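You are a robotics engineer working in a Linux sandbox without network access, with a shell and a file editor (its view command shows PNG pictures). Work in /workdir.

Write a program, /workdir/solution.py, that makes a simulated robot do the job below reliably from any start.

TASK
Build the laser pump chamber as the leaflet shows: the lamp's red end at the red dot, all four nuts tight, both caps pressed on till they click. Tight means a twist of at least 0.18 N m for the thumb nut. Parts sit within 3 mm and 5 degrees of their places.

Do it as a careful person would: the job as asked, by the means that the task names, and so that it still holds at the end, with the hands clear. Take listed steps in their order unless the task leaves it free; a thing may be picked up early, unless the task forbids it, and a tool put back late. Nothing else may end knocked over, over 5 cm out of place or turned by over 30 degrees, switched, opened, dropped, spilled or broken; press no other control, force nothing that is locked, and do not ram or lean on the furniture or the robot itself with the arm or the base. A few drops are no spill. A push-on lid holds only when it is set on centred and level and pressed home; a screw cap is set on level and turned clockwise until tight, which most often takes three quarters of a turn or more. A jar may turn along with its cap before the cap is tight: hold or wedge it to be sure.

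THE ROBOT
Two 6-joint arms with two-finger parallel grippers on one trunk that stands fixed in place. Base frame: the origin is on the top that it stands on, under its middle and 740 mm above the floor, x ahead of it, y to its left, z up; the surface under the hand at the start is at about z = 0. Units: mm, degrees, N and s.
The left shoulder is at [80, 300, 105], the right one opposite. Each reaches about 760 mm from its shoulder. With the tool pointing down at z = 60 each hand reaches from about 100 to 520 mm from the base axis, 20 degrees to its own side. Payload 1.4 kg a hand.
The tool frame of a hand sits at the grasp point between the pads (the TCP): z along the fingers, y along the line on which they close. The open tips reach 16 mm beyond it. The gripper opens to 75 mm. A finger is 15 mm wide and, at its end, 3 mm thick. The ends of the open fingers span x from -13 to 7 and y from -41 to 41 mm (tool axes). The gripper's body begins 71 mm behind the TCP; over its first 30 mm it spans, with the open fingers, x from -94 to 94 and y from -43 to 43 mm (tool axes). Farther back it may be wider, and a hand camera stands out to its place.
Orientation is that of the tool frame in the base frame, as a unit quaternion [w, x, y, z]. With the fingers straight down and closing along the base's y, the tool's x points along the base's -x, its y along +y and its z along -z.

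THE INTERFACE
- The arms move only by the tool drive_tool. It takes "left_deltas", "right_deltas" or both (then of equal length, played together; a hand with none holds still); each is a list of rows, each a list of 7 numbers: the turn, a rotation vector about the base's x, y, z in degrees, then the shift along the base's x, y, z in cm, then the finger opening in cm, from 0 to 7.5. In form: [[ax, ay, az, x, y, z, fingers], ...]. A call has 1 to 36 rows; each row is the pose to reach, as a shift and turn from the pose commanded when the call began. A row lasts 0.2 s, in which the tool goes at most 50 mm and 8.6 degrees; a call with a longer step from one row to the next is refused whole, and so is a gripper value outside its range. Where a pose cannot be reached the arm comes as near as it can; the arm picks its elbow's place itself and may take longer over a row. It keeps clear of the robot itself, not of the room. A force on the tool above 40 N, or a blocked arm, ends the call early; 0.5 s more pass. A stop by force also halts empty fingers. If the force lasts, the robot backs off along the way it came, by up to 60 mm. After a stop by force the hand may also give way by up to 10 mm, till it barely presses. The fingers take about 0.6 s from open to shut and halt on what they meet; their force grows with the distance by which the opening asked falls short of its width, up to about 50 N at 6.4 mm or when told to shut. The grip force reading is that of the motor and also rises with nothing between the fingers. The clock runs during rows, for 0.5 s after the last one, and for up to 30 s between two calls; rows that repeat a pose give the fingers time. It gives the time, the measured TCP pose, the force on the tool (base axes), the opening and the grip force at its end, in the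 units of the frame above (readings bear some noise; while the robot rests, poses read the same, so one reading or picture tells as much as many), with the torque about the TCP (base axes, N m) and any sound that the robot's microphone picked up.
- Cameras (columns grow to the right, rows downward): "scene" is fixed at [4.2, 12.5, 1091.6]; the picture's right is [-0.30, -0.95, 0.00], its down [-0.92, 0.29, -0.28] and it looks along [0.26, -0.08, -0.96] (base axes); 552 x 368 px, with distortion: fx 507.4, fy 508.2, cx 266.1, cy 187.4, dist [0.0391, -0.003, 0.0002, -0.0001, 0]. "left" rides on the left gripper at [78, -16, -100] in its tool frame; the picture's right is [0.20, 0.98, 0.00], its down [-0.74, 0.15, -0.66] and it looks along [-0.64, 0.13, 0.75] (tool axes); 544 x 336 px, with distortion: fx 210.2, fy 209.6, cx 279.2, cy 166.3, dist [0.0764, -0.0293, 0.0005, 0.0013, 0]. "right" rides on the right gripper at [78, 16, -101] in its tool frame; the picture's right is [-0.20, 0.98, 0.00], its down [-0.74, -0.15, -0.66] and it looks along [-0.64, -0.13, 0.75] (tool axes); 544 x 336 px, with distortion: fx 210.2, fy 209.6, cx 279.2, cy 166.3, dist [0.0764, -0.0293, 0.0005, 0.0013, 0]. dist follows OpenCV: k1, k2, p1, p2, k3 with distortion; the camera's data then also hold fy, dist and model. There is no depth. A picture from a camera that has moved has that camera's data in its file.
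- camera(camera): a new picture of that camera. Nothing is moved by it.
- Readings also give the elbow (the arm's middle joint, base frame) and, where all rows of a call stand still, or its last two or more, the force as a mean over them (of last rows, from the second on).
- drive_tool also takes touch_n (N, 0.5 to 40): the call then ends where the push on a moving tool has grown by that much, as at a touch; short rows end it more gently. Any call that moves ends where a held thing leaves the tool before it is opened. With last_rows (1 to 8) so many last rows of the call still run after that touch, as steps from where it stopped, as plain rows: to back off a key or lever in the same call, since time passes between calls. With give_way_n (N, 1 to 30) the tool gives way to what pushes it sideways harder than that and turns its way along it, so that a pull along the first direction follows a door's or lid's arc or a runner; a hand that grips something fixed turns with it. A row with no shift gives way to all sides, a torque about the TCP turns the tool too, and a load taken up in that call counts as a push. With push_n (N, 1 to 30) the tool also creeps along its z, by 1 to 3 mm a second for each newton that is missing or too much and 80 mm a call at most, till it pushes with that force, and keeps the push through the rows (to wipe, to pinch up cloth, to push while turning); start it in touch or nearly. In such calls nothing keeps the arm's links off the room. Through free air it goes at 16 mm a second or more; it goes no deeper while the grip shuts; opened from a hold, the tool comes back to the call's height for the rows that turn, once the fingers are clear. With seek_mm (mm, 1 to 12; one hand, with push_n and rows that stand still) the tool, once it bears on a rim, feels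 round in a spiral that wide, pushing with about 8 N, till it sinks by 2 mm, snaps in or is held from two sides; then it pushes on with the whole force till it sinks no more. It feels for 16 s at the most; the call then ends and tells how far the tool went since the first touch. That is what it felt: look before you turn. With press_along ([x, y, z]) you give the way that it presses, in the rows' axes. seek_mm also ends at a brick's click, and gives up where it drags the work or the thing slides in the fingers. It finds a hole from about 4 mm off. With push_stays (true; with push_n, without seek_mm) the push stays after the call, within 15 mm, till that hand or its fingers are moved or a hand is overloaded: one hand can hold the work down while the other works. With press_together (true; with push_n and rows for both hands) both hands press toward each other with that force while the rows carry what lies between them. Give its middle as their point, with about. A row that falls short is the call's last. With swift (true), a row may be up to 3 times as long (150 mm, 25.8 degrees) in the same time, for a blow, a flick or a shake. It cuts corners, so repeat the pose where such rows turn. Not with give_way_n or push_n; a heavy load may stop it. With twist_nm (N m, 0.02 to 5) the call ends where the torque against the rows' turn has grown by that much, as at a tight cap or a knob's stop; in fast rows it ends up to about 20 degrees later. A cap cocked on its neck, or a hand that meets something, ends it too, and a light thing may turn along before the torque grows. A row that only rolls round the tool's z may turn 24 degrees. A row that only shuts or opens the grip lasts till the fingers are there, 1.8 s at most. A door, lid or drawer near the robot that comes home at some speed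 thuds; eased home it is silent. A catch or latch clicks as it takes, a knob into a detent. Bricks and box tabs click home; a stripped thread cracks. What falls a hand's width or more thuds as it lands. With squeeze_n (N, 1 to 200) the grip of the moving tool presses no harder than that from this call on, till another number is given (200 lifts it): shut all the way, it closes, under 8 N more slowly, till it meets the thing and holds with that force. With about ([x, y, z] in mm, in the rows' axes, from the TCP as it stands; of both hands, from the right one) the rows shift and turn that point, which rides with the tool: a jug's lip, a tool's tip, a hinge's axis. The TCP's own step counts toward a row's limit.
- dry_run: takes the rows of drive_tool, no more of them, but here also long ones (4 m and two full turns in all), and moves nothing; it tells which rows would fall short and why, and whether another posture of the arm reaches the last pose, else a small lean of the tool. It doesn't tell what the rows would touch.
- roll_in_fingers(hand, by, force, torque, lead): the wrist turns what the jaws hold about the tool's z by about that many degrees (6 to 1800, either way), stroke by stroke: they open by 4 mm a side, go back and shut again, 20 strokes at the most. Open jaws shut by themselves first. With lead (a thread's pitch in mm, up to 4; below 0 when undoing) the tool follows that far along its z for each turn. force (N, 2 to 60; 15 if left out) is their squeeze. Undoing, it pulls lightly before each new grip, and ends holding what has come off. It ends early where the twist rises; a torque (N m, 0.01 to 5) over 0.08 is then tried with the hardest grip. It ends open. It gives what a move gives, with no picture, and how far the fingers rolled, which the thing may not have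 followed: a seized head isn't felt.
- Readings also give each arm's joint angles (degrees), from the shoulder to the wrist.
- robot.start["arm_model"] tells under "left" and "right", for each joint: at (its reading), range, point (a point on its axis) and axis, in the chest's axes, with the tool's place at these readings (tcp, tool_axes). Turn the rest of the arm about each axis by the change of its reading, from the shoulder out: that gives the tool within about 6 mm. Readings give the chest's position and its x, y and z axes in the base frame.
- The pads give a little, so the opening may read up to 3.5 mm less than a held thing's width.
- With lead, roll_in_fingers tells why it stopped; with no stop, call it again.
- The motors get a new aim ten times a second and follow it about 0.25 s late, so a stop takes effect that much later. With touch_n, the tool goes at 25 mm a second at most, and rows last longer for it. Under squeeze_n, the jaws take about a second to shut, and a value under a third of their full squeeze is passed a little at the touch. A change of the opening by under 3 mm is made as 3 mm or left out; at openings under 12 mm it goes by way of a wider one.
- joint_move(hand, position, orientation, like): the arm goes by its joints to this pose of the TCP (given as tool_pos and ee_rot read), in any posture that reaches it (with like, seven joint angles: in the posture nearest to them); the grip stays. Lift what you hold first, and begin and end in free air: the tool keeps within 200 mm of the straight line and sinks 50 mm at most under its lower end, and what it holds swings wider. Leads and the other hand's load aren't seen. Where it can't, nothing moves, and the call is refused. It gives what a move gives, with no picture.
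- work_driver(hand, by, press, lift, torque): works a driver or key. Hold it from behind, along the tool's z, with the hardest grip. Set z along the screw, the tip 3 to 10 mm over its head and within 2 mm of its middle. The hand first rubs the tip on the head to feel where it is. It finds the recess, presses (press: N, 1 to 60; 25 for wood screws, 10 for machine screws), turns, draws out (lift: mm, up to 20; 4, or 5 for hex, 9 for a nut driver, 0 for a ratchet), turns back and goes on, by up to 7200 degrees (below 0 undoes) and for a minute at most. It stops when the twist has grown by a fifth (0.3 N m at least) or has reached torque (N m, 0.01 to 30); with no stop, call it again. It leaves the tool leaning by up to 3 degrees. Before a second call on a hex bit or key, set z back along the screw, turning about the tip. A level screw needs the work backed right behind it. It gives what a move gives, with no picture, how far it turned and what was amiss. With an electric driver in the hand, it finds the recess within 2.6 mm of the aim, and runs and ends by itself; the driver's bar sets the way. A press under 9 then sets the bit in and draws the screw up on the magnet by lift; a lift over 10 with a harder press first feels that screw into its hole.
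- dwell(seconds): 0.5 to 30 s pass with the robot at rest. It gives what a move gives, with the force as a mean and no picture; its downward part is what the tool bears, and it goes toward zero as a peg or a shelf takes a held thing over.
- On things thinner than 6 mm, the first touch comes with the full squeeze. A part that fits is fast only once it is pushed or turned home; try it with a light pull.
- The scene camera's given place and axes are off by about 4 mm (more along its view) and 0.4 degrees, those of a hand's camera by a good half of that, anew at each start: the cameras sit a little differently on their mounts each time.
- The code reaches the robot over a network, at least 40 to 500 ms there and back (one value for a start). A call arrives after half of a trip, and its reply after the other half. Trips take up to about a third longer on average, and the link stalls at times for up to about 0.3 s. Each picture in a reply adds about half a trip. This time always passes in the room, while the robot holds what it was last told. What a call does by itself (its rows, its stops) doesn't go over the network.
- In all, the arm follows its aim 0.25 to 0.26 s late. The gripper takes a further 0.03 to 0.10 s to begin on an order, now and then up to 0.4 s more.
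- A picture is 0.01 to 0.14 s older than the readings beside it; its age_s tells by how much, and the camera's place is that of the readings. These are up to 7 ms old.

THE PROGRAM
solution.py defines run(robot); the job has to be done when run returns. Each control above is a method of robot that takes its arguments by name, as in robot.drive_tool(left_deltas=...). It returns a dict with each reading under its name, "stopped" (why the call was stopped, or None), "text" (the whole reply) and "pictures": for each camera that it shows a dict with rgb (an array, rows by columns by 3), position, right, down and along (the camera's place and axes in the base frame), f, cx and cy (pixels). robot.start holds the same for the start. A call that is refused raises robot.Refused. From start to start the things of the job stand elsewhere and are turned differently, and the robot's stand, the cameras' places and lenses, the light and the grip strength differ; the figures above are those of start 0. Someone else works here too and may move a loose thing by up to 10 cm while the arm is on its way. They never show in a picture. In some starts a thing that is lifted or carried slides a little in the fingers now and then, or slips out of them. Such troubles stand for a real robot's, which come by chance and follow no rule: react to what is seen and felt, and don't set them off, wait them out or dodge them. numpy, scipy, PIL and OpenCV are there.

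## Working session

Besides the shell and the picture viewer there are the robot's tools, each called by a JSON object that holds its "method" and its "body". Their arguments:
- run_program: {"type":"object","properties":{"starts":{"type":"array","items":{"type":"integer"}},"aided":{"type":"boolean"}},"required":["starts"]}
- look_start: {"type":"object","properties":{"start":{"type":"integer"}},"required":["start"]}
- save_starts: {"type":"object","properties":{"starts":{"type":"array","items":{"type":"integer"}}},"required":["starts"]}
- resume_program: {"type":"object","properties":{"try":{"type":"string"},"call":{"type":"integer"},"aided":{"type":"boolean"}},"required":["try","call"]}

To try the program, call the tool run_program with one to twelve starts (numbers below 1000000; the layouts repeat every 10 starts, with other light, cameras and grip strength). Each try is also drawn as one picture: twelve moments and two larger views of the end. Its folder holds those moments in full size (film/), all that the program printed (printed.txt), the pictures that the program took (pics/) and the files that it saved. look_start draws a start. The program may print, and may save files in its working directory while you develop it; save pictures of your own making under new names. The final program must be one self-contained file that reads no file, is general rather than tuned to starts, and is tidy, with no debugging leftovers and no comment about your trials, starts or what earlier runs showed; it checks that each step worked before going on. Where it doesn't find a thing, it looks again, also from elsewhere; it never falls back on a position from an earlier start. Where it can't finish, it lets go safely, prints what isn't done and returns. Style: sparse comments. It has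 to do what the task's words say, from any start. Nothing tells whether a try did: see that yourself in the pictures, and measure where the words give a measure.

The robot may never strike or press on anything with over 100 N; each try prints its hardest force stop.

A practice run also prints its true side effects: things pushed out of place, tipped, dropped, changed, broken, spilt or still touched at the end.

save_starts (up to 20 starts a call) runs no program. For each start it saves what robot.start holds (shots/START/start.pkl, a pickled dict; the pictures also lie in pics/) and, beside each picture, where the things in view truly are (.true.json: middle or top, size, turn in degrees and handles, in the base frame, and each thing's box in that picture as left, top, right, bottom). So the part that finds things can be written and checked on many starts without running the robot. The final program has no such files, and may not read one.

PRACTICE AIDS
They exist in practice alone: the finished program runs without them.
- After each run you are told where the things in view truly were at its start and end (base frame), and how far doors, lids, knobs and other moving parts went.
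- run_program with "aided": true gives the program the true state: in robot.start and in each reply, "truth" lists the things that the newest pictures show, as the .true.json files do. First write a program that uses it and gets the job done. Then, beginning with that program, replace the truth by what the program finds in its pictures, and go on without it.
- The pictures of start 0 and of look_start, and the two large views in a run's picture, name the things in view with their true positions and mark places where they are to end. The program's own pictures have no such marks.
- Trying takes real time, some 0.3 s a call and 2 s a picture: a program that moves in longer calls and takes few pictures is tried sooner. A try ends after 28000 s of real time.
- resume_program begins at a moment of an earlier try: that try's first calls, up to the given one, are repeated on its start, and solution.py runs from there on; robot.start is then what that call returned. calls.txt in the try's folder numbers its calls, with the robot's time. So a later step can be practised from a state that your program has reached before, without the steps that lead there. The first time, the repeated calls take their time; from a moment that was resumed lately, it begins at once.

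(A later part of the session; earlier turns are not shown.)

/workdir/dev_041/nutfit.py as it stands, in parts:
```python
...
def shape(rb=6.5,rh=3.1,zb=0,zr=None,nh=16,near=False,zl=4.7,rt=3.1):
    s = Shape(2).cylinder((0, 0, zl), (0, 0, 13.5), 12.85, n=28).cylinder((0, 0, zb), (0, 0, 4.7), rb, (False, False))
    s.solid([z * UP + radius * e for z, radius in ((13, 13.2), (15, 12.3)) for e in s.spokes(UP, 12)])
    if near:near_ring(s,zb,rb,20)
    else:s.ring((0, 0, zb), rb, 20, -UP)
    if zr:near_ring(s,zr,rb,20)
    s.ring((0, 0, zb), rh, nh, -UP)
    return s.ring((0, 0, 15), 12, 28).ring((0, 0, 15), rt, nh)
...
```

```bash
cd /workdir; ls runs/041_start133; ls runs/041_start133/pics | wc -l; ls runs/041_start133/pics | grep png | tr '\n' ' ' | cut -c1-1500; echo; head -c 900 runs/041_start133/pics/$(ls runs/041_start133/pics | grep json | sed -n 40p); echo; grep -n camera runs/041_start133/calls.txt | awk '{print $1}' | cut -d: -f1 | head -70 | tr '\n' ' '; cat dev/vw.py
```

```text
calls.txt
film
film.png
pics
printed.txt
solution.py
282
000_left.png 000_right.png 000_scene.png 002_right.png 004_right.png 007_right.png 009_right.png 012_right.png 015_right.png 017_right.png 020_right.png 022_right.png 024_right.png 027_left.png 030_left.png 032_left.png 034_left.png 037_left.png 040_left.png 042_left.png 045_left.png 047_left.png 049_left.png 053_right.png 057_right.png 063_right.png 067_right.png 076_right.png 080_right.png 084_right.png 087_right.png 093_right.png 097_right.png 106_right.png 110_right.png 115_left.png 118_left.png 124_left.png 128_left.png 135_left.png 140_left.png 144_left.png 147_left.png 153_left.png 157_left.png 163_left.png 167_left.png 171_left.png 174_left.png 180_left.png 183_left.png 189_left.png 194_left.png 197_left.png 200_left.png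 206_left.png 210_left.png 222_left.png 232_left.png 242_left.png 257_left.png 259_left.png 261_left.png 265_left.png 268_left.png 273_left.png 278_left.png 287_left.png 299_left.png 307_left.png 311_left.png 330_left.png 332_left.png 334_left.png 337_left.png 341_left.png 345_left.png 349_left.png 360_left.png 369_left.png 379_left.png 393_left.png 396_left.png 398_left.png 401_left.png 404_left.png 408_left.png 411_left.png 421_left.png 430_left.png 441_left.png 457_left.png 459_left.png 461_left.png 464_left.png 467_left.png 472_left.png 476_left.png 485_left.png 494_left.png 504_left.png 518_left.png 520_left.png 522_left.png 526_left.png 529_left.png 532_left.png 535_left.png 545_left.png 555_left.png 565_left.png 580_left.png 582_left.png 584_lef

{"position": [311.5, 92.1, 138.3], "right": [0.9798, 0.1992, -0.0179], "down": [0.1537, -0.6927, 0.7047], "along": [0.1281, -0.6933, -0.7093], "f": 210.2, "cx": 279.2, "cy": 166.3, "fy": 209.6, "dist": [0.0764, -0.0293, 0.0005, 0.0013, 0], "model": "radial", "age_s": 0.02}
2 4 6 8 10 12 14 16 18 20 22 24 26 28 30 32 34 36 38 40 43 46 51 54 61 65 68 71 76 79 86 90 94 97 102 105 111 115 119 122 127 130 135 139 143 146 151 154 159 163 166 169 174 178 188 197 206 220 222 224 227 230 235 239 248 259 266 270 287 289 # vw.py scale RUN:call ... : raw pictures side by side
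import sys,os;sys.path.insert(0,'/workdir/dev')
import devrun,numpy as np,cv2,glob
sc=float(sys.argv[1]);ims=[];C={}
for a in sys.argv[2:]:
    r,i=a.split(':');d=glob.glob('/workdir/runs/'+r+'*')[0]
    if d not in C:C={d:devrun.read(d)[1]}
    n0=int(open(d+'/from.txt').read().split('_')[-1][:-4]) if os.path.exists(d+'/from.txt') else 0
    L=C[d];j=int(i)-1-n0
    while L[j][0]!='camera':j-=1
    p=list(L[j][2]['pictures'].values())[0]
    im=cv2.resize(p['rgb'][::-1,::-1,::-1],None,fx=sc,fy=sc,interpolation=cv2.INTER_AREA if sc<1 else cv2.INTER_CUBIC)
    cv2.putText(im,f'{r[-2:]}:{j+1+n0}',(3,14),0,.5,(0,255,255),1);ims.append(im)
k=max(1,int(1400/ims[0].shape[1]));ims+=[ims[0]*0]*(-len(ims)%k if len(ims)>k else 0)
cv2.imwrite('/workdir/v/a.png',np.vstack([np.hstack(ims[i:i+k]) for i in range(0,len(ims),k)]))
```

```bash
cd /workdir && cat > dev/vp.py <<'EOF'
# vp.py scale RUNDIR n n ... : saved pictures side by side (upright)
import sys,glob,cv2,numpy as np
sc=float(sys.argv[1]);d=glob.glob('/workdir/runs/'+sys.argv[2])[0];ims=[]
for a in sys.argv[3:]:
    f=glob.glob(f'{d}/pics/{int(a):03d}_*.png')[0];im=cv2.resize(cv2.imread(f)[::-1,::-1],None,fx=sc,fy=sc,interpolation=cv2.INTER_AREA if sc<1 else cv2.INTER_CUBIC)
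    cv2.putText(im,f.split('/')[-1][:-4],(3,14),0,.5,(0,255,255),1);ims.append(im)
k=max(1,int(1400/ims[0].shape[1]));ims+=[ims[0]*0]*(-len(ims)%k if len(ims)>k else 0)
cv2.imwrite('/workdir/v/a.png',np.vstack([np.hstack(ims[i:i+k]) for i in range(0,len(ims),k)]))
EOF
python3 dev/vp.py 1.25 041_start133 118 124 128 135 140 163; sed -n '94,125p' runs/041_start133/calls.txt | tr '\n' ';'
```

```text
94 187.5 s camera;95 189.0 s drive_tool;96 190.9 s drive_tool;97 191.1 s camera;98 192.3 s drive_tool;99 193.4 s drive_tool;100 195.1 s drive_tool;101 196.4 s drive_tool;102 196.6 s camera;103 202.2 s drive_tool;104 206.0 s drive_tool;105 206.2 s camera;106 207.9 s drive_tool;107 209.2 s drive_tool;108 217.1 s drive_tool;109 218.6 s drive_tool;110 226.6 s drive_tool;111 226.8 s camera;112 228.1 s drive_tool;113 229.4 s drive_tool;114 230.9 s drive_tool;115 231.1 s camera;116 231.8 s dry_run;117 232.9 s drive_tool;118 236.4 s drive_tool;119 236.6 s camera;120 238.0 s drive_tool;121 239.9 s drive_tool;122 240.2 s camera;123 241.5 s drive_tool;124 242.6 s drive_tool;125 244.7 s drive_tool;
```

View /workdir/v/a.png

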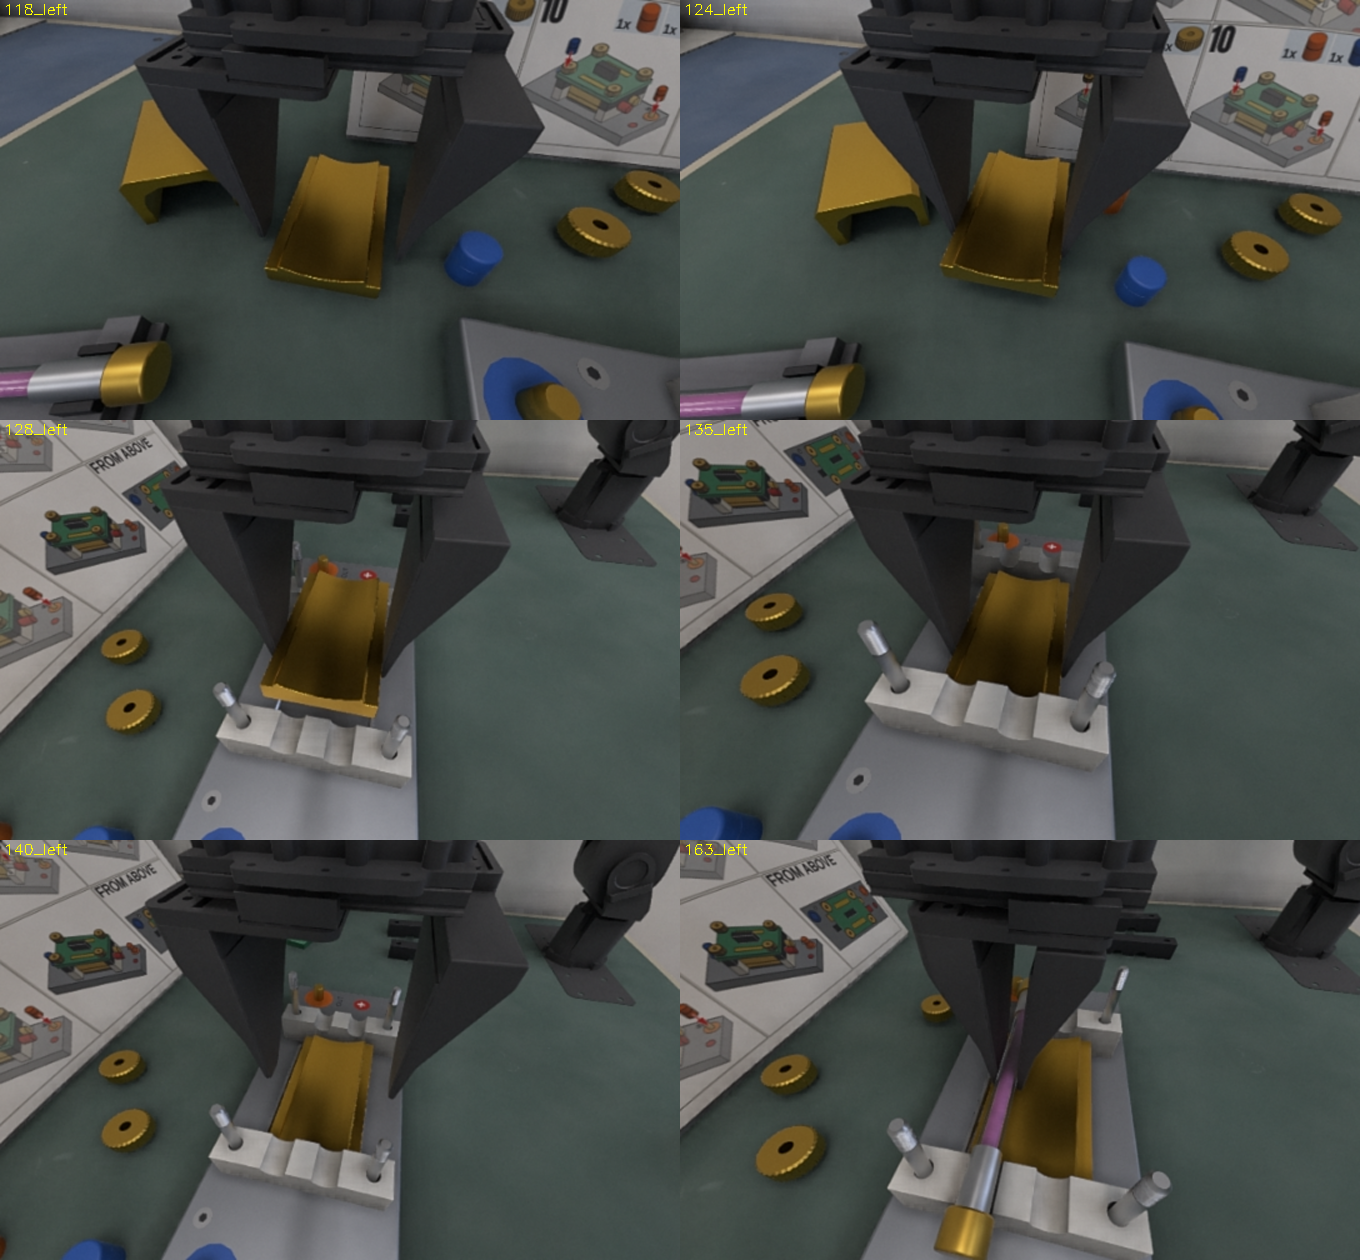

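```bash
cd /workdir && ls && wc -l dev/p*.py && ls runs | tail -15
```

```text
cand_041.py
dev
dev_029
dev_030
dev_031
dev_032
dev_039
dev_041
dev_bak10
dev_bak11
dev_bak3
dev_bak4
dev_bak5
dev_bak6
dev_bak7
dev_bak8
dev_bak9
fallback_028.py
ff
ffe.sh
geo.py
hf
mont.py
n.sh
pics
rp.sh
runs
shots
sol.sh
solution.py
start0
tf
v
  430 dev/p1_geom.py
  222 dev/p2_vis.py
   96 dev/p3_kin.py
  169 dev/p4_arm.py
  270 dev/p5_world.py
  671 dev/p6_job.py
 1858 total
039_start121
039_start122
039_start123
039_start124
040_start118
041_start125
041_start126
041_start127
041_start128
041_start129
041_start130
041_start131
041_start132
041_start133
041_start134
```

```bash
cd /workdir && cat dev/p6_job.py
```

```text
# ---------------------------------------------------------------- the job

PARK = (330, 340, 125, 0, 0)
SURVEY = [(385, 280, 118, 0, 3), (225, 260, 140, 0, -3), (225, 130, 135, 0, 0), (335, 54, 115, 0, 3),
          (335, 40, 114, 40, 0), (335, 70, 115, -90, 8), (345, 0, 115, -45, 12), (420, 60, 125, -20, 12),
          (430, 220, 130, 0, 15), PARK]
FURTHER = [(280, 360, 125, 0, 0), (400, 360, 125, 0, 10), (300, 170, 125, 90, 0), (220, 60, 125, -70, 0),
           (220, 340, 125, 60, 0)]
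SPARES = (16, 10, 6)
LEANS = (0, 5, 10, 15, 20, 25, 30, -8, -16)
WIDE_LEANS = (0, 12, 25, 38, 50, 62, 75, -12, -25, -36)
Plan = collections.namedtuple('Plan', 'cost arm kind pose width spare take put')


def station(arm, x, y, z, yaw, pitch):
    return tool_pose(x, arm.sign * y, z, arm.sign * yaw, pitch)


class Job:
    def __init__(self, robot):
        self.robot = robot
        self.table = Table()
        self.arms = [Arm(robot, 'right'), Arm(robot, 'left')]

    def survey(self):
        """Looks over the whole table, and learns the errors of both arms and cameras on the way."""
        table = self.table
        views = [view for arm in self.arms for view in self.calibrate(arm)]
        table.find_leaflet(views)
        for view in views:
            table.scan(view)
        for kind, count in table.wanted().items():
            self.search(kind, count=count)
        table.rests = [(REST, pose) for kind, pose in table.loose() if kind.axis == 1]
        note('world', table.base[:3, 3], table.leaflet[:2], [(k.name, m[:3, 3].round().tolist(), round(yaw_of(m))) for k, m in table.loose()])

    def calibrate(self, arm):
        table = self.table
        for shift in (0, 12, -12):
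            views = []
            for x, y, *rest in SURVEY:
                arm.line(station(arm, x + shift, y + shift, *rest), 35)
                views.append(arm.look())
            arm.find_mount(views)
            arm.grey = np.log(np.median(views[1].image) + 4)
            for view in views:
                arm.prepare(view)
            views = views[3:] + views[:3]
            table.floating = table.base is None
            first = next((view for view in views if table.find_base(arm, view)), None)
            if first:
                break
        else:
            raise Retry('the base is nowhere to be seen')
        for view in views:
            if view is not first:
                arm.prepare(view)
                table.sight_base(arm, view, 1.5)
        table.floating = False

        def colour(box, m):
            return np.log(4 + np.median(np.vstack([v.image[v.free & v.silhouette([box], m)] for v in views]), 0))
        plate = colour(corners((-25, -95, 0), (25, 95, 0)), table.base)
        arm.grey = plate - plate.mean() + colour(corners((150, -420, 0), (510, 370, 0)), np.eye(4)).mean()
        for view in views:
            arm.prepare(view)
        return views

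    def search(self, kind, near=None, count=1):
        """Looks for a part from one place after another, beginning near where it was lost."""
        stops = [(arm, station(arm, *place)) for places in (FURTHER, SURVEY) for arm in self.arms for place in places]
        if near is not None:
            stops.sort(key=lambda stop: norm(apply(stop[1], (-30, 0, 0))[:2] - near[:2, 3]))
        for arm, pose in stops:
            if len(self.table.poses(kind)) >= count:
                return
            with contextlib.suppress(Retry):
                aside = max(0, 30 - self.table.wall_room(pose[None], hand_points(75))[0])
                self.travel(arm, at(RANDOM.uniform(-10, 10), aside) @ pose, 75)
                view = arm.look()
                self.table.sight_base(arm, view)
                self.table.scan(view)
                note('search', kind.name, arm.side, pose[:3, 3], len(self.table.poses(kind)))

    def look_round(self, spot):
        """Pictures of a spot from up to three sides."""
        arm, maps = self.arms[int(spot[1] > 0)], self.maps()
        z = 60 + max(20, widened(maps[0], 30)[tuple((spot.clip(-599, 599) + MAP_ORIGIN).astype(int))])
        aims = np.array([tool_pose(*spot + shift, z, yaw, lean) for yaw in range(-180, 180, 20) for lean in (0, 15)
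                         for shift in ((0, 0), (-50, 0), (50, 0), (0, 50))])
        tools = aims @ at(25, 0)
        costs = self.costs(arm, tools, 0, 75, maps) + np.linalg.norm(aims[:, :2, 3] - spot, axis=1) / 10
        costs += 2 * RANDOM.random(len(costs))
        views = []
        while len(views) < 3 and np.isfinite(costs).any():
            tool = tools[costs.argmin()]
            costs[tools[:, :3, 1] @ tool[:3, 1] > 0.6] = np.inf
            with contextlib.suppress(Retry):
                self.travel(arm, tool, 75)
                views.append(arm.look())
                self.table.sight_base(arm, views[-1])
        return views

    def examine(self, kind, where):
        """Finds how a part lies that has fallen near where, and what it has done to its neighbours."""
        table, views = self.table, []
        table.fallen.add(kind)
        table.forget(kind, where)
        for _ in range(2):
            spot = apply(where, kind.middle)[:2]
            views += self.look_round(spot)
            if not views:
                return
            where = table.find_fallen(views, kind, where)
            if norm(apply(where, kind.middle)[:2] - spot) < 40:
                break
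        found = [(kind.shape, pose) for pose in table.poses(kind)]
        for view in views[-3:]:
            table.scan(table.masked(view, found))
        for pose in table.poses(kind):
            for view in views: shot(view, [(kind.shape, pose, True)])
            note('  lies', pose[:3, 3], tilt(pose), truth(views[-1], kind, pose))

    # ------------------------------------------------------------ moving about

    def travel(self, arm, goal, opening=None):
        """Goes to a pose by the lowest way that clears everything."""
        self.make_way(arm)
        self.go(arm, goal, opening)

    def make_way(self, arm):
        for other in self.arms:
            if other is not arm and other.sign * other.pose[1, 3] < 300:
                self.park(other)

    def park(self, arm):
        self.go(arm, station(arm, *PARK))

    def go(self, arm, goal, opening=None):
        end = arm.solve([goal], firmness=1)[0][0]
        points = hand_points(round(max(arm.gap, opening or 0)))
        if arm.kind:
            points = np.vstack([points, apply(arm.held, arm.kind.points)])
        heights = widened(self.table.heights(floor=28), 11)
        step = offset(arm.pose, goal)
        qs = np.linspace(arm.q, end, 3 + int(norm(step[:3]) / 12 + np.abs(end - arm.q).max() / 5))
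        ground = arm.actual(qs)[0]
        detour = np.zeros((len(qs), 2))  # to the left, and up
        slope = 7 * np.maximum(np.abs(np.subtract.outer(*[np.arange(len(qs))] * 2)) - 2, 0)[..., None]

        def shifted(poses, shifts, start):
            return arm.solve(np.array([at(0, *shift) for shift in shifts]) @ poses, start=start, firmness=0.5)[0]
        for _ in range(5):
            path = shifted(ground, detour, qs)
            poses = arm.actual(path)[0]
            room = np.minimum(headroom(heights, poses, points), arm.wrist_room(heights, path))
            short = np.c_[14 - self.table.wall_room(poses, points), 9 - room]
            if short.max() < 1:
                break
            detour = np.maximum(detour, (detour + short - slope).max(1))
        rise = shifted(ground[0], np.linspace(0, detour[0], 4)[1:], arm.q)
        fall = shifted(ground[-1], np.linspace(detour[-1], 0, 4)[1:], end)
        if opening and detour[0, 1] > 5:
            arm.play(rise)
            rise = rise[-1:]
        arm.opening = float(opening or arm.opening)
        arm.play(np.vstack([rise, path, fall]), 32)
        goal = arm.actual([end])[0][0]
        if not arm.stopped and 5 < norm(offset(arm.pose, goal)) < 25:
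            note('lagging', offset(arm.pose, goal), arm.force)
            arm.play([end])
        if arm.stopped or norm(offset(arm.pose, goal)) > 12:
            if arm.short:
                arm.line(nudge(arm.pose, [*40 * unit(arm.pose[:2, 3] - arm.points[0, :2]), 20, 0, 0, 0]))
            raise Retry(f'the {arm.side} arm was held up on its way')

    # ------------------------------------------------------------ planning

    def maps(self, without=None):
        floor = min(0, apply(without[1], without[0].points)[:, 2].min()) if without else 0
        heights = self.table.heights(without, floor)
        return [widened(heights, by) for by in (1, 2, 4, 7)]

    def costs(self, arm, tools, rise, gap, maps):
        """What speaks against each tool pose: joints near their limits, a straight elbow, or little room."""
        spots = (tools @ np.array([[-22, 0, -70, 1], [-44, 0, -135, 1], [90, 0, -95, 1]]).T)[:, :2]
        body = np.minimum(np.linalg.norm(spots - arm.points[0, :2, None], axis=1), spots[:, 0] + 15)
        cost = np.maximum(0, [135, 135, 90] - body).max(1) / 6
        for poses in (tools, raised(tools, rise)):
            q, miss = arm.solve(poses)
            margin = np.minimum(q - arm.low, arm.high - q).min(1)
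            cost += np.where(arm.wrist_room(maps[2], q) < 0, np.inf, 0)
            cost += np.where(miss > 0.2, np.inf, 0.7 * np.maximum(0, 8 - margin) + np.abs(q[:, 5]) / 150)
            cost += np.maximum(0, 38 - q[:, 2]) / 6
        room = self.table.wall_room(tools, hand_points(gap))
        cost += np.where(room < 6, np.inf, np.maximum(0, 25 - room) / 4)
        for heights, price in zip(maps, (np.inf, 5, 2, 1)):
            open_ = np.flatnonzero(np.isfinite(cost))
            cost[open_] += np.where(headroom(heights, tools[open_], hand_points(gap)) < 1.5, price, 0)
        sight = np.linspace(arm.mount[:3, 3], (14, 0, -2), 20)
        return cost + 4 * (headroom(maps[1], raised(tools, rise), sight) < 5)

    def blindness(self, arm, tools):
        """A price for poses from which the camera sees little of the base."""
        cameras = tools @ arm.mount
        ahead = (unit(self.table.base[:3, 3] - cameras[:, :3, 3]) * cameras[:, :3, 2]).sum(1)
        return np.maximum(0, np.degrees(np.arccos(ahead)) - 35) / 12

    def plans(self, kind, pose, goal):
        """The ways to take a part from pose to goal."""
        maps = self.maps((kind, pose))
        for arm, (index, (point, yaw, width)) in itertools.product(self.arms, enumerate(kind.grips)):
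            leans = [(lean, flip) for lean in LEANS for flip in ((0, 180) if len(kind.spins) == 1 or point[0] else (0,))]
            grasps = np.array([at(*point) @ fingertips(yaw + flip, lean) for lean, flip in leans])
            total = np.array([0.15 * abs(lean) + 0.3 * index for lean, _ in leans])
            choice = []
            for place, rise, gap in ((pose, 30, width + 16), (goal, kind.entry + 7, width + 9)):
                tools = place @ np.array(kind.spins) @ grasps[:, None]
                cost = self.costs(arm, tools.reshape(-1, 4, 4), rise, gap, maps).reshape(len(grasps), -1)
                if kind is NUT and place is goal:
                    stroke = np.maximum.accumulate([np.roll(cost, i, 1) for i in range(12)])
                    cost = stroke[4] + 0.5 * np.isinf(stroke).sum(0)
                if place is goal:
                    cost += self.blindness(arm, raised(tools.reshape(-1, 4, 4), rise)).reshape(cost.shape)
                total += cost.min(1) + abs(place[1, 3] - 300 * arm.sign) / 200
                choice.append(tools[np.arange(len(tools)), cost.argmin(1)])
            for i in np.flatnonzero(np.isfinite(total)):
                yield Plan(total[i], arm, kind, pose, width, 16, choice[0][i], choice[1][i])

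    def holds(self, kind, pose):
        """The ways to get hold of a part however it lies; their put has it on the table, as level as may be."""
        maps, lie = self.maps((kind, pose)), kind.lie_of(pose)
        for arm, (handles, width), lean, yaw in itertools.product(self.arms, kind.handles(lie), WIDE_LEANS, (0, 180)):
            tools = pose @ inv(lie) @ handles @ fingertips(yaw, lean)
            costs = np.array([self.costs(arm, tools, 30, width + spare, maps) + (16 - spare) / 2 for spare in SPARES])
            costs += np.linspace(0, 5, len(tools)) + abs(lean) / 5
            j, i = np.unravel_index(costs.argmin(), costs.shape)
            if np.isfinite(costs[j, i]):
                put = handles[i] @ fingertips(yaw, min(lean, 38))
                lowest = apply(put @ inv(tools[i]) @ pose, kind.shape.corners)[:, 2].min()
                yield Plan(costs[j, i], arm, kind, pose, width, SPARES[j], tools[i], raised(put, -lowest))

    @staticmethod
    def rolls(hold):
        """The ways to turn a held part so far that, set down and let go, it falls onto a better face."""
        held, across = inv(hold.take) @ hold.pose, hold.put[:3, 1]
        points = apply(held, hold.kind.shape.corners)
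        tipping = math.degrees(math.atan2(hold.width, np.ptp(apply(hold.put, points)[:, 2])))
        turns = [115 * across] if hold.width > BROAD else [64 * np.cross(across, UP), 72 * across, 85 * across]
        for vector in turns + [-vector for vector in turns]:
            tool = frame(turn(vector) @ hold.put[:3, :3])
            part = apply(tool, points)[:, 2].min()
            drop = max(0, part - apply(tool, hand_points(hold.width))[:, 2].min())
            if tilt(tool @ held) < tilt(hold.put @ held) - 55 and drop < 18:
                cost = hold.cost + drop / 2 + max(0, tipping + 22 - norm(vector))
                yield hold._replace(cost=cost, put=raised(tool, drop - part))

    def set_downs(self, hold):
        """The free spots at which a held part can be set down."""
        arm, tool, held = hold.arm, at(*-hold.put[:2, 3]) @ hold.put, inv(hold.take) @ hold.pose
        roomy = [widened(heights, 4 * (i + 2)) for i, heights in enumerate(self.maps((hold.kind, hold.pose)))]
        spots = np.array([at(x, y, 0, yaw) for x in range(200, 480, 30) for y in range(-360, 380, 30)
                          if roomy[1][x, y + MAP_ORIGIN[1]] < 1 for yaw in range(0, 360, 30)])
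        spots = spots[np.linalg.norm(spots[:, :2, 3] - arm.points[0, :2], axis=1) > 190]
        part = apply(tool @ held, hold.kind.points)
        spots = spots[headroom(roomy[1], spots, part * [1, 1, 0]) > -1]
        costs = sum(self.costs(arm, raised(spots @ drawn_back(tool, by), 4), 30, hold.width, roomy) for by in (0, 35))
        tools = spots @ tool
        costs += np.abs(tools[:, 1, 3] - 300 * arm.sign) / 50
        costs += np.linalg.norm(tools[:, :3, 3] - hold.take[:3, 3], axis=1) / 100
        if len(hold.kind.spins) == 1:  # best the way round in which it is built in
            costs += 4 * (1 - (tools @ held)[:, :3, 1] @ self.table.base[:3, 1])
        return [hold._replace(cost=costs[i], put=tools[i]) for i in np.argsort(costs)[:10] if np.isfinite(costs[i])]

    def plan_move(self, kind, pose, whim):
        """A way to bring a part to a free spot, and to turn it on the way if it has toppled."""
< truncated lines 279-356 >
... held), share, offset(arm.held, slid), better)
            if better > max(0.35, share * (1.12 if slid[2, 3] > held[2, 3] else 1.3)):
                held, share = slid, better
        note('hold', kind.name, share, offset(arm.held, held), arm.gap, truth(view, kind, tool @ held))
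        arm.held, arm.match = held, share
        shot(view, [(kind.shape, tool @ held, True)] + [(shape, m, False) for shape, m in others])

    # ------------------------------------------------------------ placing

    def sight_seat(self, arm, local, wide=True):
        """The tool pose that seats the held part, from one picture of both the part and the base."""
        view = arm.look()
        base = self.table.sight_base(arm, view)
        base = self.table.base if base is None else base
        self.check_hold(arm, view, self.table.assembly(base), wide)
        return base @ arm.kind.align(local, inv(base) @ arm.pose @ arm.held) @ inv(arm.held)

    def lower(self, arm, goal, leeway):
        """Lets the held part down to its seat, and rubs it in where it catches."""
        def height():
            return arm.pose[2, 3] - goal[2, 3]
        depth = arm.kind.depth
        arm.line(raised(goal, arm.kind.entry + 4), 10)
        for level in arm.kind.catches:
            if height() > level - 2.5:
                arm.line(raised(goal, level - 5), 10, in_touch=True, touch_n=12)
                note('  down', level, offset(arm.pose, goal))
            for rubs in range(5):
                if height() < max(level - 3.5, depth + 2.2):
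                    break
                if rubs == 4:
                    return False
                arm.rub(raised(goal, height()), (4 + rubs, 4 + rubs), (1.5, -3, -6), rubs)
                note('  rub', level, offset(arm.pose, goal))
        if height() > depth + 6:
            arm.line(raised(goal, depth + 2), 10, in_touch=True, touch_n=12)
        arm.rub(raised(goal, depth), (5, 2), (2, -2, -3.5))
        note('  home', offset(arm.pose, goal))
        if arm.kind.axis == 1:  # an end cap may ride on a saddle
            arm.rub(goal, (11, 2), (-2, -3.5, -3.5), math.radians(90 + yaw_of(self.table.base)), veer=0)
            note('  along', offset(arm.pose, goal))
        return height() < depth + leeway + 0.8

    def is_seated(self, arm, seat, leeway):
        miss = offset(arm.pose @ inv(self.sight_seat(arm, seat.local, False)) @ self.table.base @ seat.local,
                      self.table.base @ seat.local)
        note('  seated', miss)
        return max(norm(miss[:2]), norm(miss[3:])) < leeway + 0.8 and miss[2] > -leeway

    @staticmethod
    def press_on(arm, goal):
        """Presses on a cap with shut fingertips, ever harder, till it clicks or they slide off."""
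        top, force = raised(goal, 20), 3
        arm.line(raised(top, 8))
        arm.grip(0, 30)
        arm.centre(raised(top, 8))
        arm.line(raised(top, -6), 5)
        touch = raised(arm.pose, -1)
        note('  on top', offset(arm.pose, top), arm.force)
        while force < 45 and not (arm.clicked or arm.stopped) and norm(offset(arm.pose, touch)[:3]) < 6 + 0.3 * force:
            arm.bear(touch, np.linspace(force, force + 6, 4))
            force += 6
            note('  press', force, offset(arm.pose, top), arm.force)
        if not arm.stopped:
            arm.bear(touch, np.linspace(force, 0, 6))
        arm.line(raised(top, 15))
        return arm.clicked

    def stroke(self, arm, nut):
        """Joint angles for the longest clockwise turn of the held nut."""
        tools = np.array([nut @ at(0, 0, 0, 7.5 * i) @ inv(arm.held) for i in range(24, -25, -1)])
        blocked = np.flatnonzero(np.isinf(self.costs(arm, tools, 3, 35, self.maps())))
        first, last = max(blocked[blocked < 24], default=-1) + 1, min(blocked[blocked > 24], default=49)
        return arm.solve(tools[max(min(first, 24), min(last - 26, 24)):last][:35], firmness=2, margin=1.5)[0]

    def start_thread(self, arm, goal):
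        """Turns a nut into its thread, and tries with a light pull whether it has taken."""
        path = self.stroke(arm, raised(goal @ arm.held, 3))
        note('  window', len(path), arm.place_on(path))
        arm.drive(path[arm.place_on(path):], in_touch=True)
        start = arm.pose
        arm.bear(start, (-3, -6, -9, -9))
        rise = arm.pose[2, 3] - start[2, 3]
        arm.bear(start, (-4, 0))
        note('  pulled', rise)
        return rise < 6

    def tighten(self, arm, goal):
        """Runs a nut down stroke by stroke till it is tight."""
        path = self.stroke(arm, raised(goal @ arm.held, 2.5))
        turned, drags, snug = 0, [], False
        while turned < 9 * 360:
            arm.grip(35)
            arm.drive(path[arm.place_on(path)::-1])
            arm.settle(arm.actual(path[:1])[0][0], 1.5)
            if (snug or turned > 5.7 * 360) and self.torque_up(arm, path, np.median([0.04] + drags[:6])) > 0.26:
                return True
            arm.grip(0, 28)
            if arm.gap < 20:
                break
            arm.drive(path[arm.place_on(path):], in_touch=True, twist_nm=0.15)
            snug = bool(arm.stopped) or arm.torque > 0.2
            drags += [] if snug else [arm.torque]
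            turned += 7.5 * arm.place_on(path) + 5
            note('  stroke', turned, arm.torque, arm.gap, offset(arm.pose, arm.actual(path[-1:])[0][0]))
        return False

    @staticmethod
    def torque_up(arm, path, drag):
        """Twists on slowly with the hardest grip. Returns the torque reached beyond the wrist's own drag."""
        arm.grip(0)
        readings = [0]
        for t in np.arange(0.4, min(4.1, len(path) - 1), 0.4):
            arm.drive(np.array([[np.interp(t, range(len(path)), joint) for joint in path.T]]), in_touch=True)
            readings.append(arm.torque - drag)
            if min(readings[-2:]) > 0.31:
                break
        note('  torque', drag, np.array(readings) * 10)
        arm.relax()
        return np.mean(readings[-2:])

    @staticmethod
    def let_go(arm, rise):
        arm.kind = None
        arm.relax()
        arm.grip(arm.gap + 9)
        arm.line(raised(arm.pose, rise))

    def place(self, arm, seat, tool):
        table, kind = self.table, seat.kind
        goal = table.base @ kind.align(seat.local, inv(table.base) @ tool @ arm.held) @ inv(arm.held)
        hover = raised(goal, kind.entry + 12)
        picked, match, arm.clicked = arm.held, arm.match, False
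        self.travel(arm, hover)
        for go, (aside, leeway) in enumerate(((0, 2.2), (0, 3.3), (1.3, 3.6), (1.3, 3.6))):
            arm.centre(hover)
            goal = at(*aside * unit(RANDOM.normal(size=2))) @ self.sight_seat(arm, seat.local)
            slid = offset(picked, arm.held)
            if go and (arm.match < 0.7 * match or slid[2] > 4.5 or abs(slid[4]) > 8):
                raise Retry(f'the {kind.name} has slid in the fingers')
            if self.lower(arm, goal, leeway) and (self.start_thread(arm, goal) if kind is NUT else
                                                  kind.axis == 2 or self.is_seated(arm, seat, leeway)):
                break
            note('  AGAIN', truth(arm.look(), kind, arm.pose @ arm.held))
            arm.line(raised(arm.pose, hover[2, 3] - arm.pose[2, 3]), 10, in_touch=True)
            arm.line(hover)
        else:
            raise Retry(f'the {kind.name} does not go into its seat', (kind, self.origin), fell=True)
        seat.found = kind.align(seat.local, inv(table.base) @ arm.pose @ arm.held)
        arm.kind = None
        self.fasten(arm, seat, goal)

    def fasten(self, arm, seat, goal):
        """Finishes a part that the hand has brought to its seat, and leaves it."""
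        kind = seat.kind
        fast = kind is not NUT or self.tighten(arm, goal)
        self.let_go(arm, kind.entry + 16)
        if kind in CAPS.values():
            fast = self.press_on(arm, goal)
        if self.inspect(arm, seat):
            fast = fast and seat.holds(seat.found, roughly=kind.axis == 2)
        elif not fast:
            seat.found = None
            raise Retry(f'the {kind.name} has left its seat', (kind, self.table.base @ seat.local), fell=True)
        if not fast:
            raise Retry(f'the {kind.name} is not home yet')
        seat.finish()

    def inspect(self, arm, seat):
        """Notes where a part that is built in lies. Returns whether it was seen."""
        table, kind, local = self.table, seat.kind, seat.found
        view = arm.look()
        seat.found = None
        base = table.sight_base(arm, view, extra=[(kind.shape, table.base @ local)])
        base = table.base if base is None else base
        pose, share = self.refit(view, kind, base @ local, [1.5, 1.5, 2, 1, 1, 1], base)
        seat.found = kind.align(inv(base) @ pose, local) if share > 0.4 else local
        note('PLACED', seat.name, share, offset(kind.align(seat.local, seat.found), seat.found), truth(view, kind, None))
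        return share > 0.4

    def revisit(self, seat, whim):
        """Brings an open hand over a part that is built in. Returns the arm and its pose for the grip."""
        pose = self.table.base @ seat.found
        plan = self.choose(self.plans(seat.kind, pose, pose), whim)
        if plan is None:
            raise Retry(f'the {seat.name} is out of reach')
        arm, hover = plan.arm, raised(plan.put, seat.kind.entry + 16)
        self.travel(arm, hover, plan.width + 12)
        arm.centre(hover)
        self.inspect(arm, seat)
        arm.held = inv(plan.put) @ pose
        return arm, self.table.base @ seat.found @ inv(arm.held)

    def make_room(self, seat, whim):
        """Slides the arched reflector away from a clamp's seat, which its end may overhang."""
        arch, side = next(s for s in self.table.seats if s.kind is ARCH), np.sign(seat.local[1, 3])
        if side * arch.found[1, 3] > (-0.5 if whim else 0.8):
            arm, tool = self.revisit(arch, whim)
            arm.feel(raised(tool, 1))
            arm.grip(0, 20)
            arm.line(at(0, -10 * side) @ tool, 4, in_touch=True)
            self.let_go(arm, 32)
            self.inspect(arm, arch)

    def move(self, plan):
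        """Sets a part down elsewhere, and draws the fingers out from it."""
        arm = plan.arm
        self.pick(plan)
        self.travel(arm, raised(plan.put, 30))
        arm.line(raised(plan.put, 8))
        arm.line(raised(plan.put, -10), 4, touch_n=10)
        note('  set down', offset(arm.pose, plan.put), arm.force)
        where, arm.kind = arm.pose @ arm.held, None
        arm.relax()
        arm.grip(arm.gap + 8)
        arm.line(drawn_back(arm.pose, 35), 6)
        self.examine(plan.kind, where)

    def put_back(self, arm):
        """Sets the held part down where it came from."""
        goal = self.origin @ inv(arm.held)
        self.travel(arm, raised(goal, 25))
        arm.feel(raised(goal, -3))
        self.table.sightings.append((0.3, arm.kind, self.origin))
        self.let_go(arm, 30)

    def free_hands(self):
        for arm in self.arms:
            if arm.kind:
                self.put_back(arm)
            elif arm.touching or arm.gap < 60 and arm.pose[2, 3] < 110:
                self.let_go(arm, 10)

    def fetch(self, seat, near, whim):
        """Picks up a part for the seat. If it lies badly, it is moved first, or else what is in the way."""
        table, kind, goal = self.table, seat.kind, self.table.base @ seat.local
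        for moves in range(6):
            self.search(kind, near)
            poses = table.poses(kind)
            if not poses:
                raise Retry(f'the {kind.name} is nowhere to be seen')
            plan = self.choose([plan for pose in poses if not kind.is_toppled(pose)
                                for plan in self.plans(kind, pose, goal)], whim)
            if plan:
                self.pick(plan)
                return plan
            parts = table.neighbours(kind, goal)
            if any(self.plans(kind, goal, goal)):
                parts += [(kind, pose) for pose in poses] + table.neighbours(kind, poses[0])
            plan = next(filter(None, (self.plan_move(*part, whim + 2 * moves) for part in parts)), None)
            if not plan:
                raise Retry(f'the {kind.name} cannot be gripped where it seems to lie', (kind, poses[0]), fell=True)
            self.move(plan)
            near = plan.put
        raise Retry(f'the {kind.name} does not come to lie as it should')

    def mend(self, seat, whim):
        """Finishes a part that lies at its seat, or else counts it among the loose ones again."""
        table, kind = self.table, seat.kind
        arm, tool = self.revisit(seat, whim)
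        if kind.axis == 2 and seat.holds(seat.found, roughly=True):
            arm.feel(raised(tool, 2))
            self.fasten(arm, seat, table.base @ kind.align(seat.local, seat.found) @ inv(arm.held))
        elif seat.holds(seat.found):
            seat.finish()
        else:
            table.sightings.append((1, kind, table.base @ seat.found))
            seat.found = None

    def install(self, seat):
        table, kind, lost, fell = self.table, seat.kind, None, False
        for attempt in range(9):
            try:
                if attempt:
                    self.free_hands()
                if fell and seat.found is None:
                    self.examine(*lost)
                    table.claim(seat)
                if seat.found is not None:
                    self.mend(seat, 2 * attempt)
                if not seat.fast:
                    if kind is CLAMP:
                        self.make_room(seat, 2 * attempt)
                    plan = self.fetch(seat, lost and lost[1], 2 * attempt)
                    self.place(plan.arm, seat, plan.put)
                return True
            except Retry as trouble:
                print(f'Trouble with the {seat.name}: {trouble}.')
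                lost, fell = trouble.lost or lost, trouble.fell or bool(trouble.lost and lost)
                if attempt:
                    table.fallen.add(kind)
        return False

    def build(self):
        self.survey()
        for seat in self.table.seats:
            checkpoint(self)
            if not self.install(seat):
                return

    def work(self):
        steps = [self.build, self.free_hands]
        for step in steps + [functools.partial(self.park, arm) for arm in self.arms]:
            try:
                step()
            except (Retry, self.robot.Refused, ArithmeticError, ValueError, LookupError, cv2.error) as trouble:
                note(__import__('traceback').format_exc())
                print(f'Gave up: {trouble}.')
            if self.table.leaflet is None:
                break
        left = [seat.name for seat in self.table.seats if not seat.fast]
        print('Not done: ' + ', '.join(left) + '.' if left else 'The pump chamber is built.')


def run(robot):
    Job(robot).work()
```

```bash
cd /workdir && sed -n 276,360p dev/p6_job.py
```

```text
    def plan_move(self, kind, pose, whim):
        """A way to bring a part to a free spot, and to turn it on the way if it has toppled."""
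        plain = list(self.holds(kind, pose))
        for holds in ([rolled for hold in plain for rolled in self.rolls(hold)], plain):
            holds.sort(key=lambda hold: hold.cost + whim * RANDOM.random())
            for hold in itertools.islice(filter(self.is_open, holds), 10):
                plan = self.choose(self.set_downs(hold), whim)
                if plan:
                    return plan
        return None

    def is_open(self, plan, *onward):
        self.make_way(plan.arm)
        return plan.arm.reaches([over(plan.take, 38), plan.take, over(plan.take, 38), *onward])

    def choose(self, plans, whim):
        for plan in sorted(plans, key=lambda p: p.cost + whim * RANDOM.random())[:30]:
            if self.is_open(plan, raised(plan.put, 40), plan.put, at(-15, 0, -5) @ drawn_back(plan.put, 50)):
                note('plan', plan.kind.name, plan.cost, plan.arm.side, plan.spare, 180 - tilt(plan.take), (inv(plan.pose) @ plan.take)[:3, 3], yaw_of(plan.take), yaw_of(plan.put), plan.put[:3, 3], 180 - tilt(plan.put))
                return plan
        return None

    # ------------------------------------------------------------ picking

    def refit(self, view, kind, pose, sigma, base=None, tries=4):
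        """Finds a part near where it is thought to be. Returns its pose and how well the picture agrees."""
        found, share = fit_part([view], kind, pose, sigma, self.table.assembly(base), tries)
        seen, right = view.filling(kind, found)
        note('refit', kind.name, share, seen, right, offset(pose, found), truth(view, kind, found))
        shot(view, [(kind.shape, found, True)] + [(*other, False) for other in self.table.assembly(base)])
        return found, share if right > 0.2 or seen < 0.15 or share > 0.6 else 0

    def pick(self, plan):
        table, arm, kind, pose = self.table, plan.arm, plan.kind, plan.pose
        grasp = inv(pose) @ plan.take
        self.travel(arm, over(plan.take, 38), min(75, plan.width + 30))
        sigma = np.array([4, 4, 3, 2, 2, 3] if kind in table.fallen else [4, 4, 1.5, 0.4, 0.4, 3])
        enough = 0.45 if kind.axis == 2 else 0.3
        for slack in (1, 2):
            view = arm.look()
            table.sight_base(arm, view, slack)
            found, share = self.refit(view, kind, pose, sigma * [slack, slack, 1, 1, 1, slack], tries=4 * slack ** 2)
            if share >= enough:
                break
        table.forget(kind, pose)
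        if share < enough:
            table.scan(view)
            raise Retry(f'the {kind.name} is not where it was', (kind, pose))
        arm.opening = float(plan.width + plan.spare)
        arm.line(over(found @ grasp, 24))
        if plan.spare < 16:
            arm.settle(over(found @ grasp, 24), 0.8)
        arm.feel(over(found @ grasp, 1))
        miss = offset(arm.pose, found @ grasp)
        if norm(miss) > 8:
            arm.line(over(arm.pose, 30))
            raise Retry(f'the {kind.name} did not come between the fingers', (kind, found), fell=kind in table.fallen)
        pose, share = self.refit(arm.look(), kind, found, [1.5, 1.5, 1, 0.3, 0.3, 1])
        pose = pose if share > 0.35 else found
        arm.settle(pose @ grasp, 0.8)
        arm.grip(0, kind.squeeze)
        note('gripped', miss, offset(arm.pose, pose @ grasp), arm.gap)
        if abs(arm.gap - plan.width + 0.7) > 3:
            arm.grip(max(plan.width + plan.spare, arm.gap + 5))
            arm.line(over(arm.pose, 30))
            raise Retry(f'the fingers did not close on the {kind.name}', (kind, pose), fell=True)
        held = inv(arm.pose) @ pose
        arm.kind, arm.held, arm.match = kind, nudge(held, offset(held, inv(grasp)) * [0, 1, 0, 1, 0, 1]), 0
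        self.origin = pose
        arm.line(raised(arm.pose, 28))
        self.check_hold(arm, arm.look())

    @staticmethod
    def check_hold(arm, view, others=(), wide=True):
        """Finds how the part sits in the fingers, where it may have slid."""
        kind, tool = arm.kind, view.pose @ inv(arm.mount)
        held, share = fit_part([view], kind, arm.held, [1, 0.5, 0.7, 0.6, 1.5, 0.6], others, 4, tool)
        if wide and share < 0.85:
            slid, better = fit_part([view], kind, arm.held, [6, 0.5, 7, 0.6, 11, 0.6], others, 40, tool, enough=0.8)
            if better > 1.08 * share: note('  wide', offset(arm.held, held), share, offset(arm.held, slid), better)
            if better > max(0.35, share * (1.12 if slid[2, 3] > held[2, 3] else 1.3)):
                held, share = slid, better
        note('hold', kind.name, share, offset(arm.held, held), arm.gap, truth(view, kind, tool @ held))
        arm.held, arm.match = held, share
```

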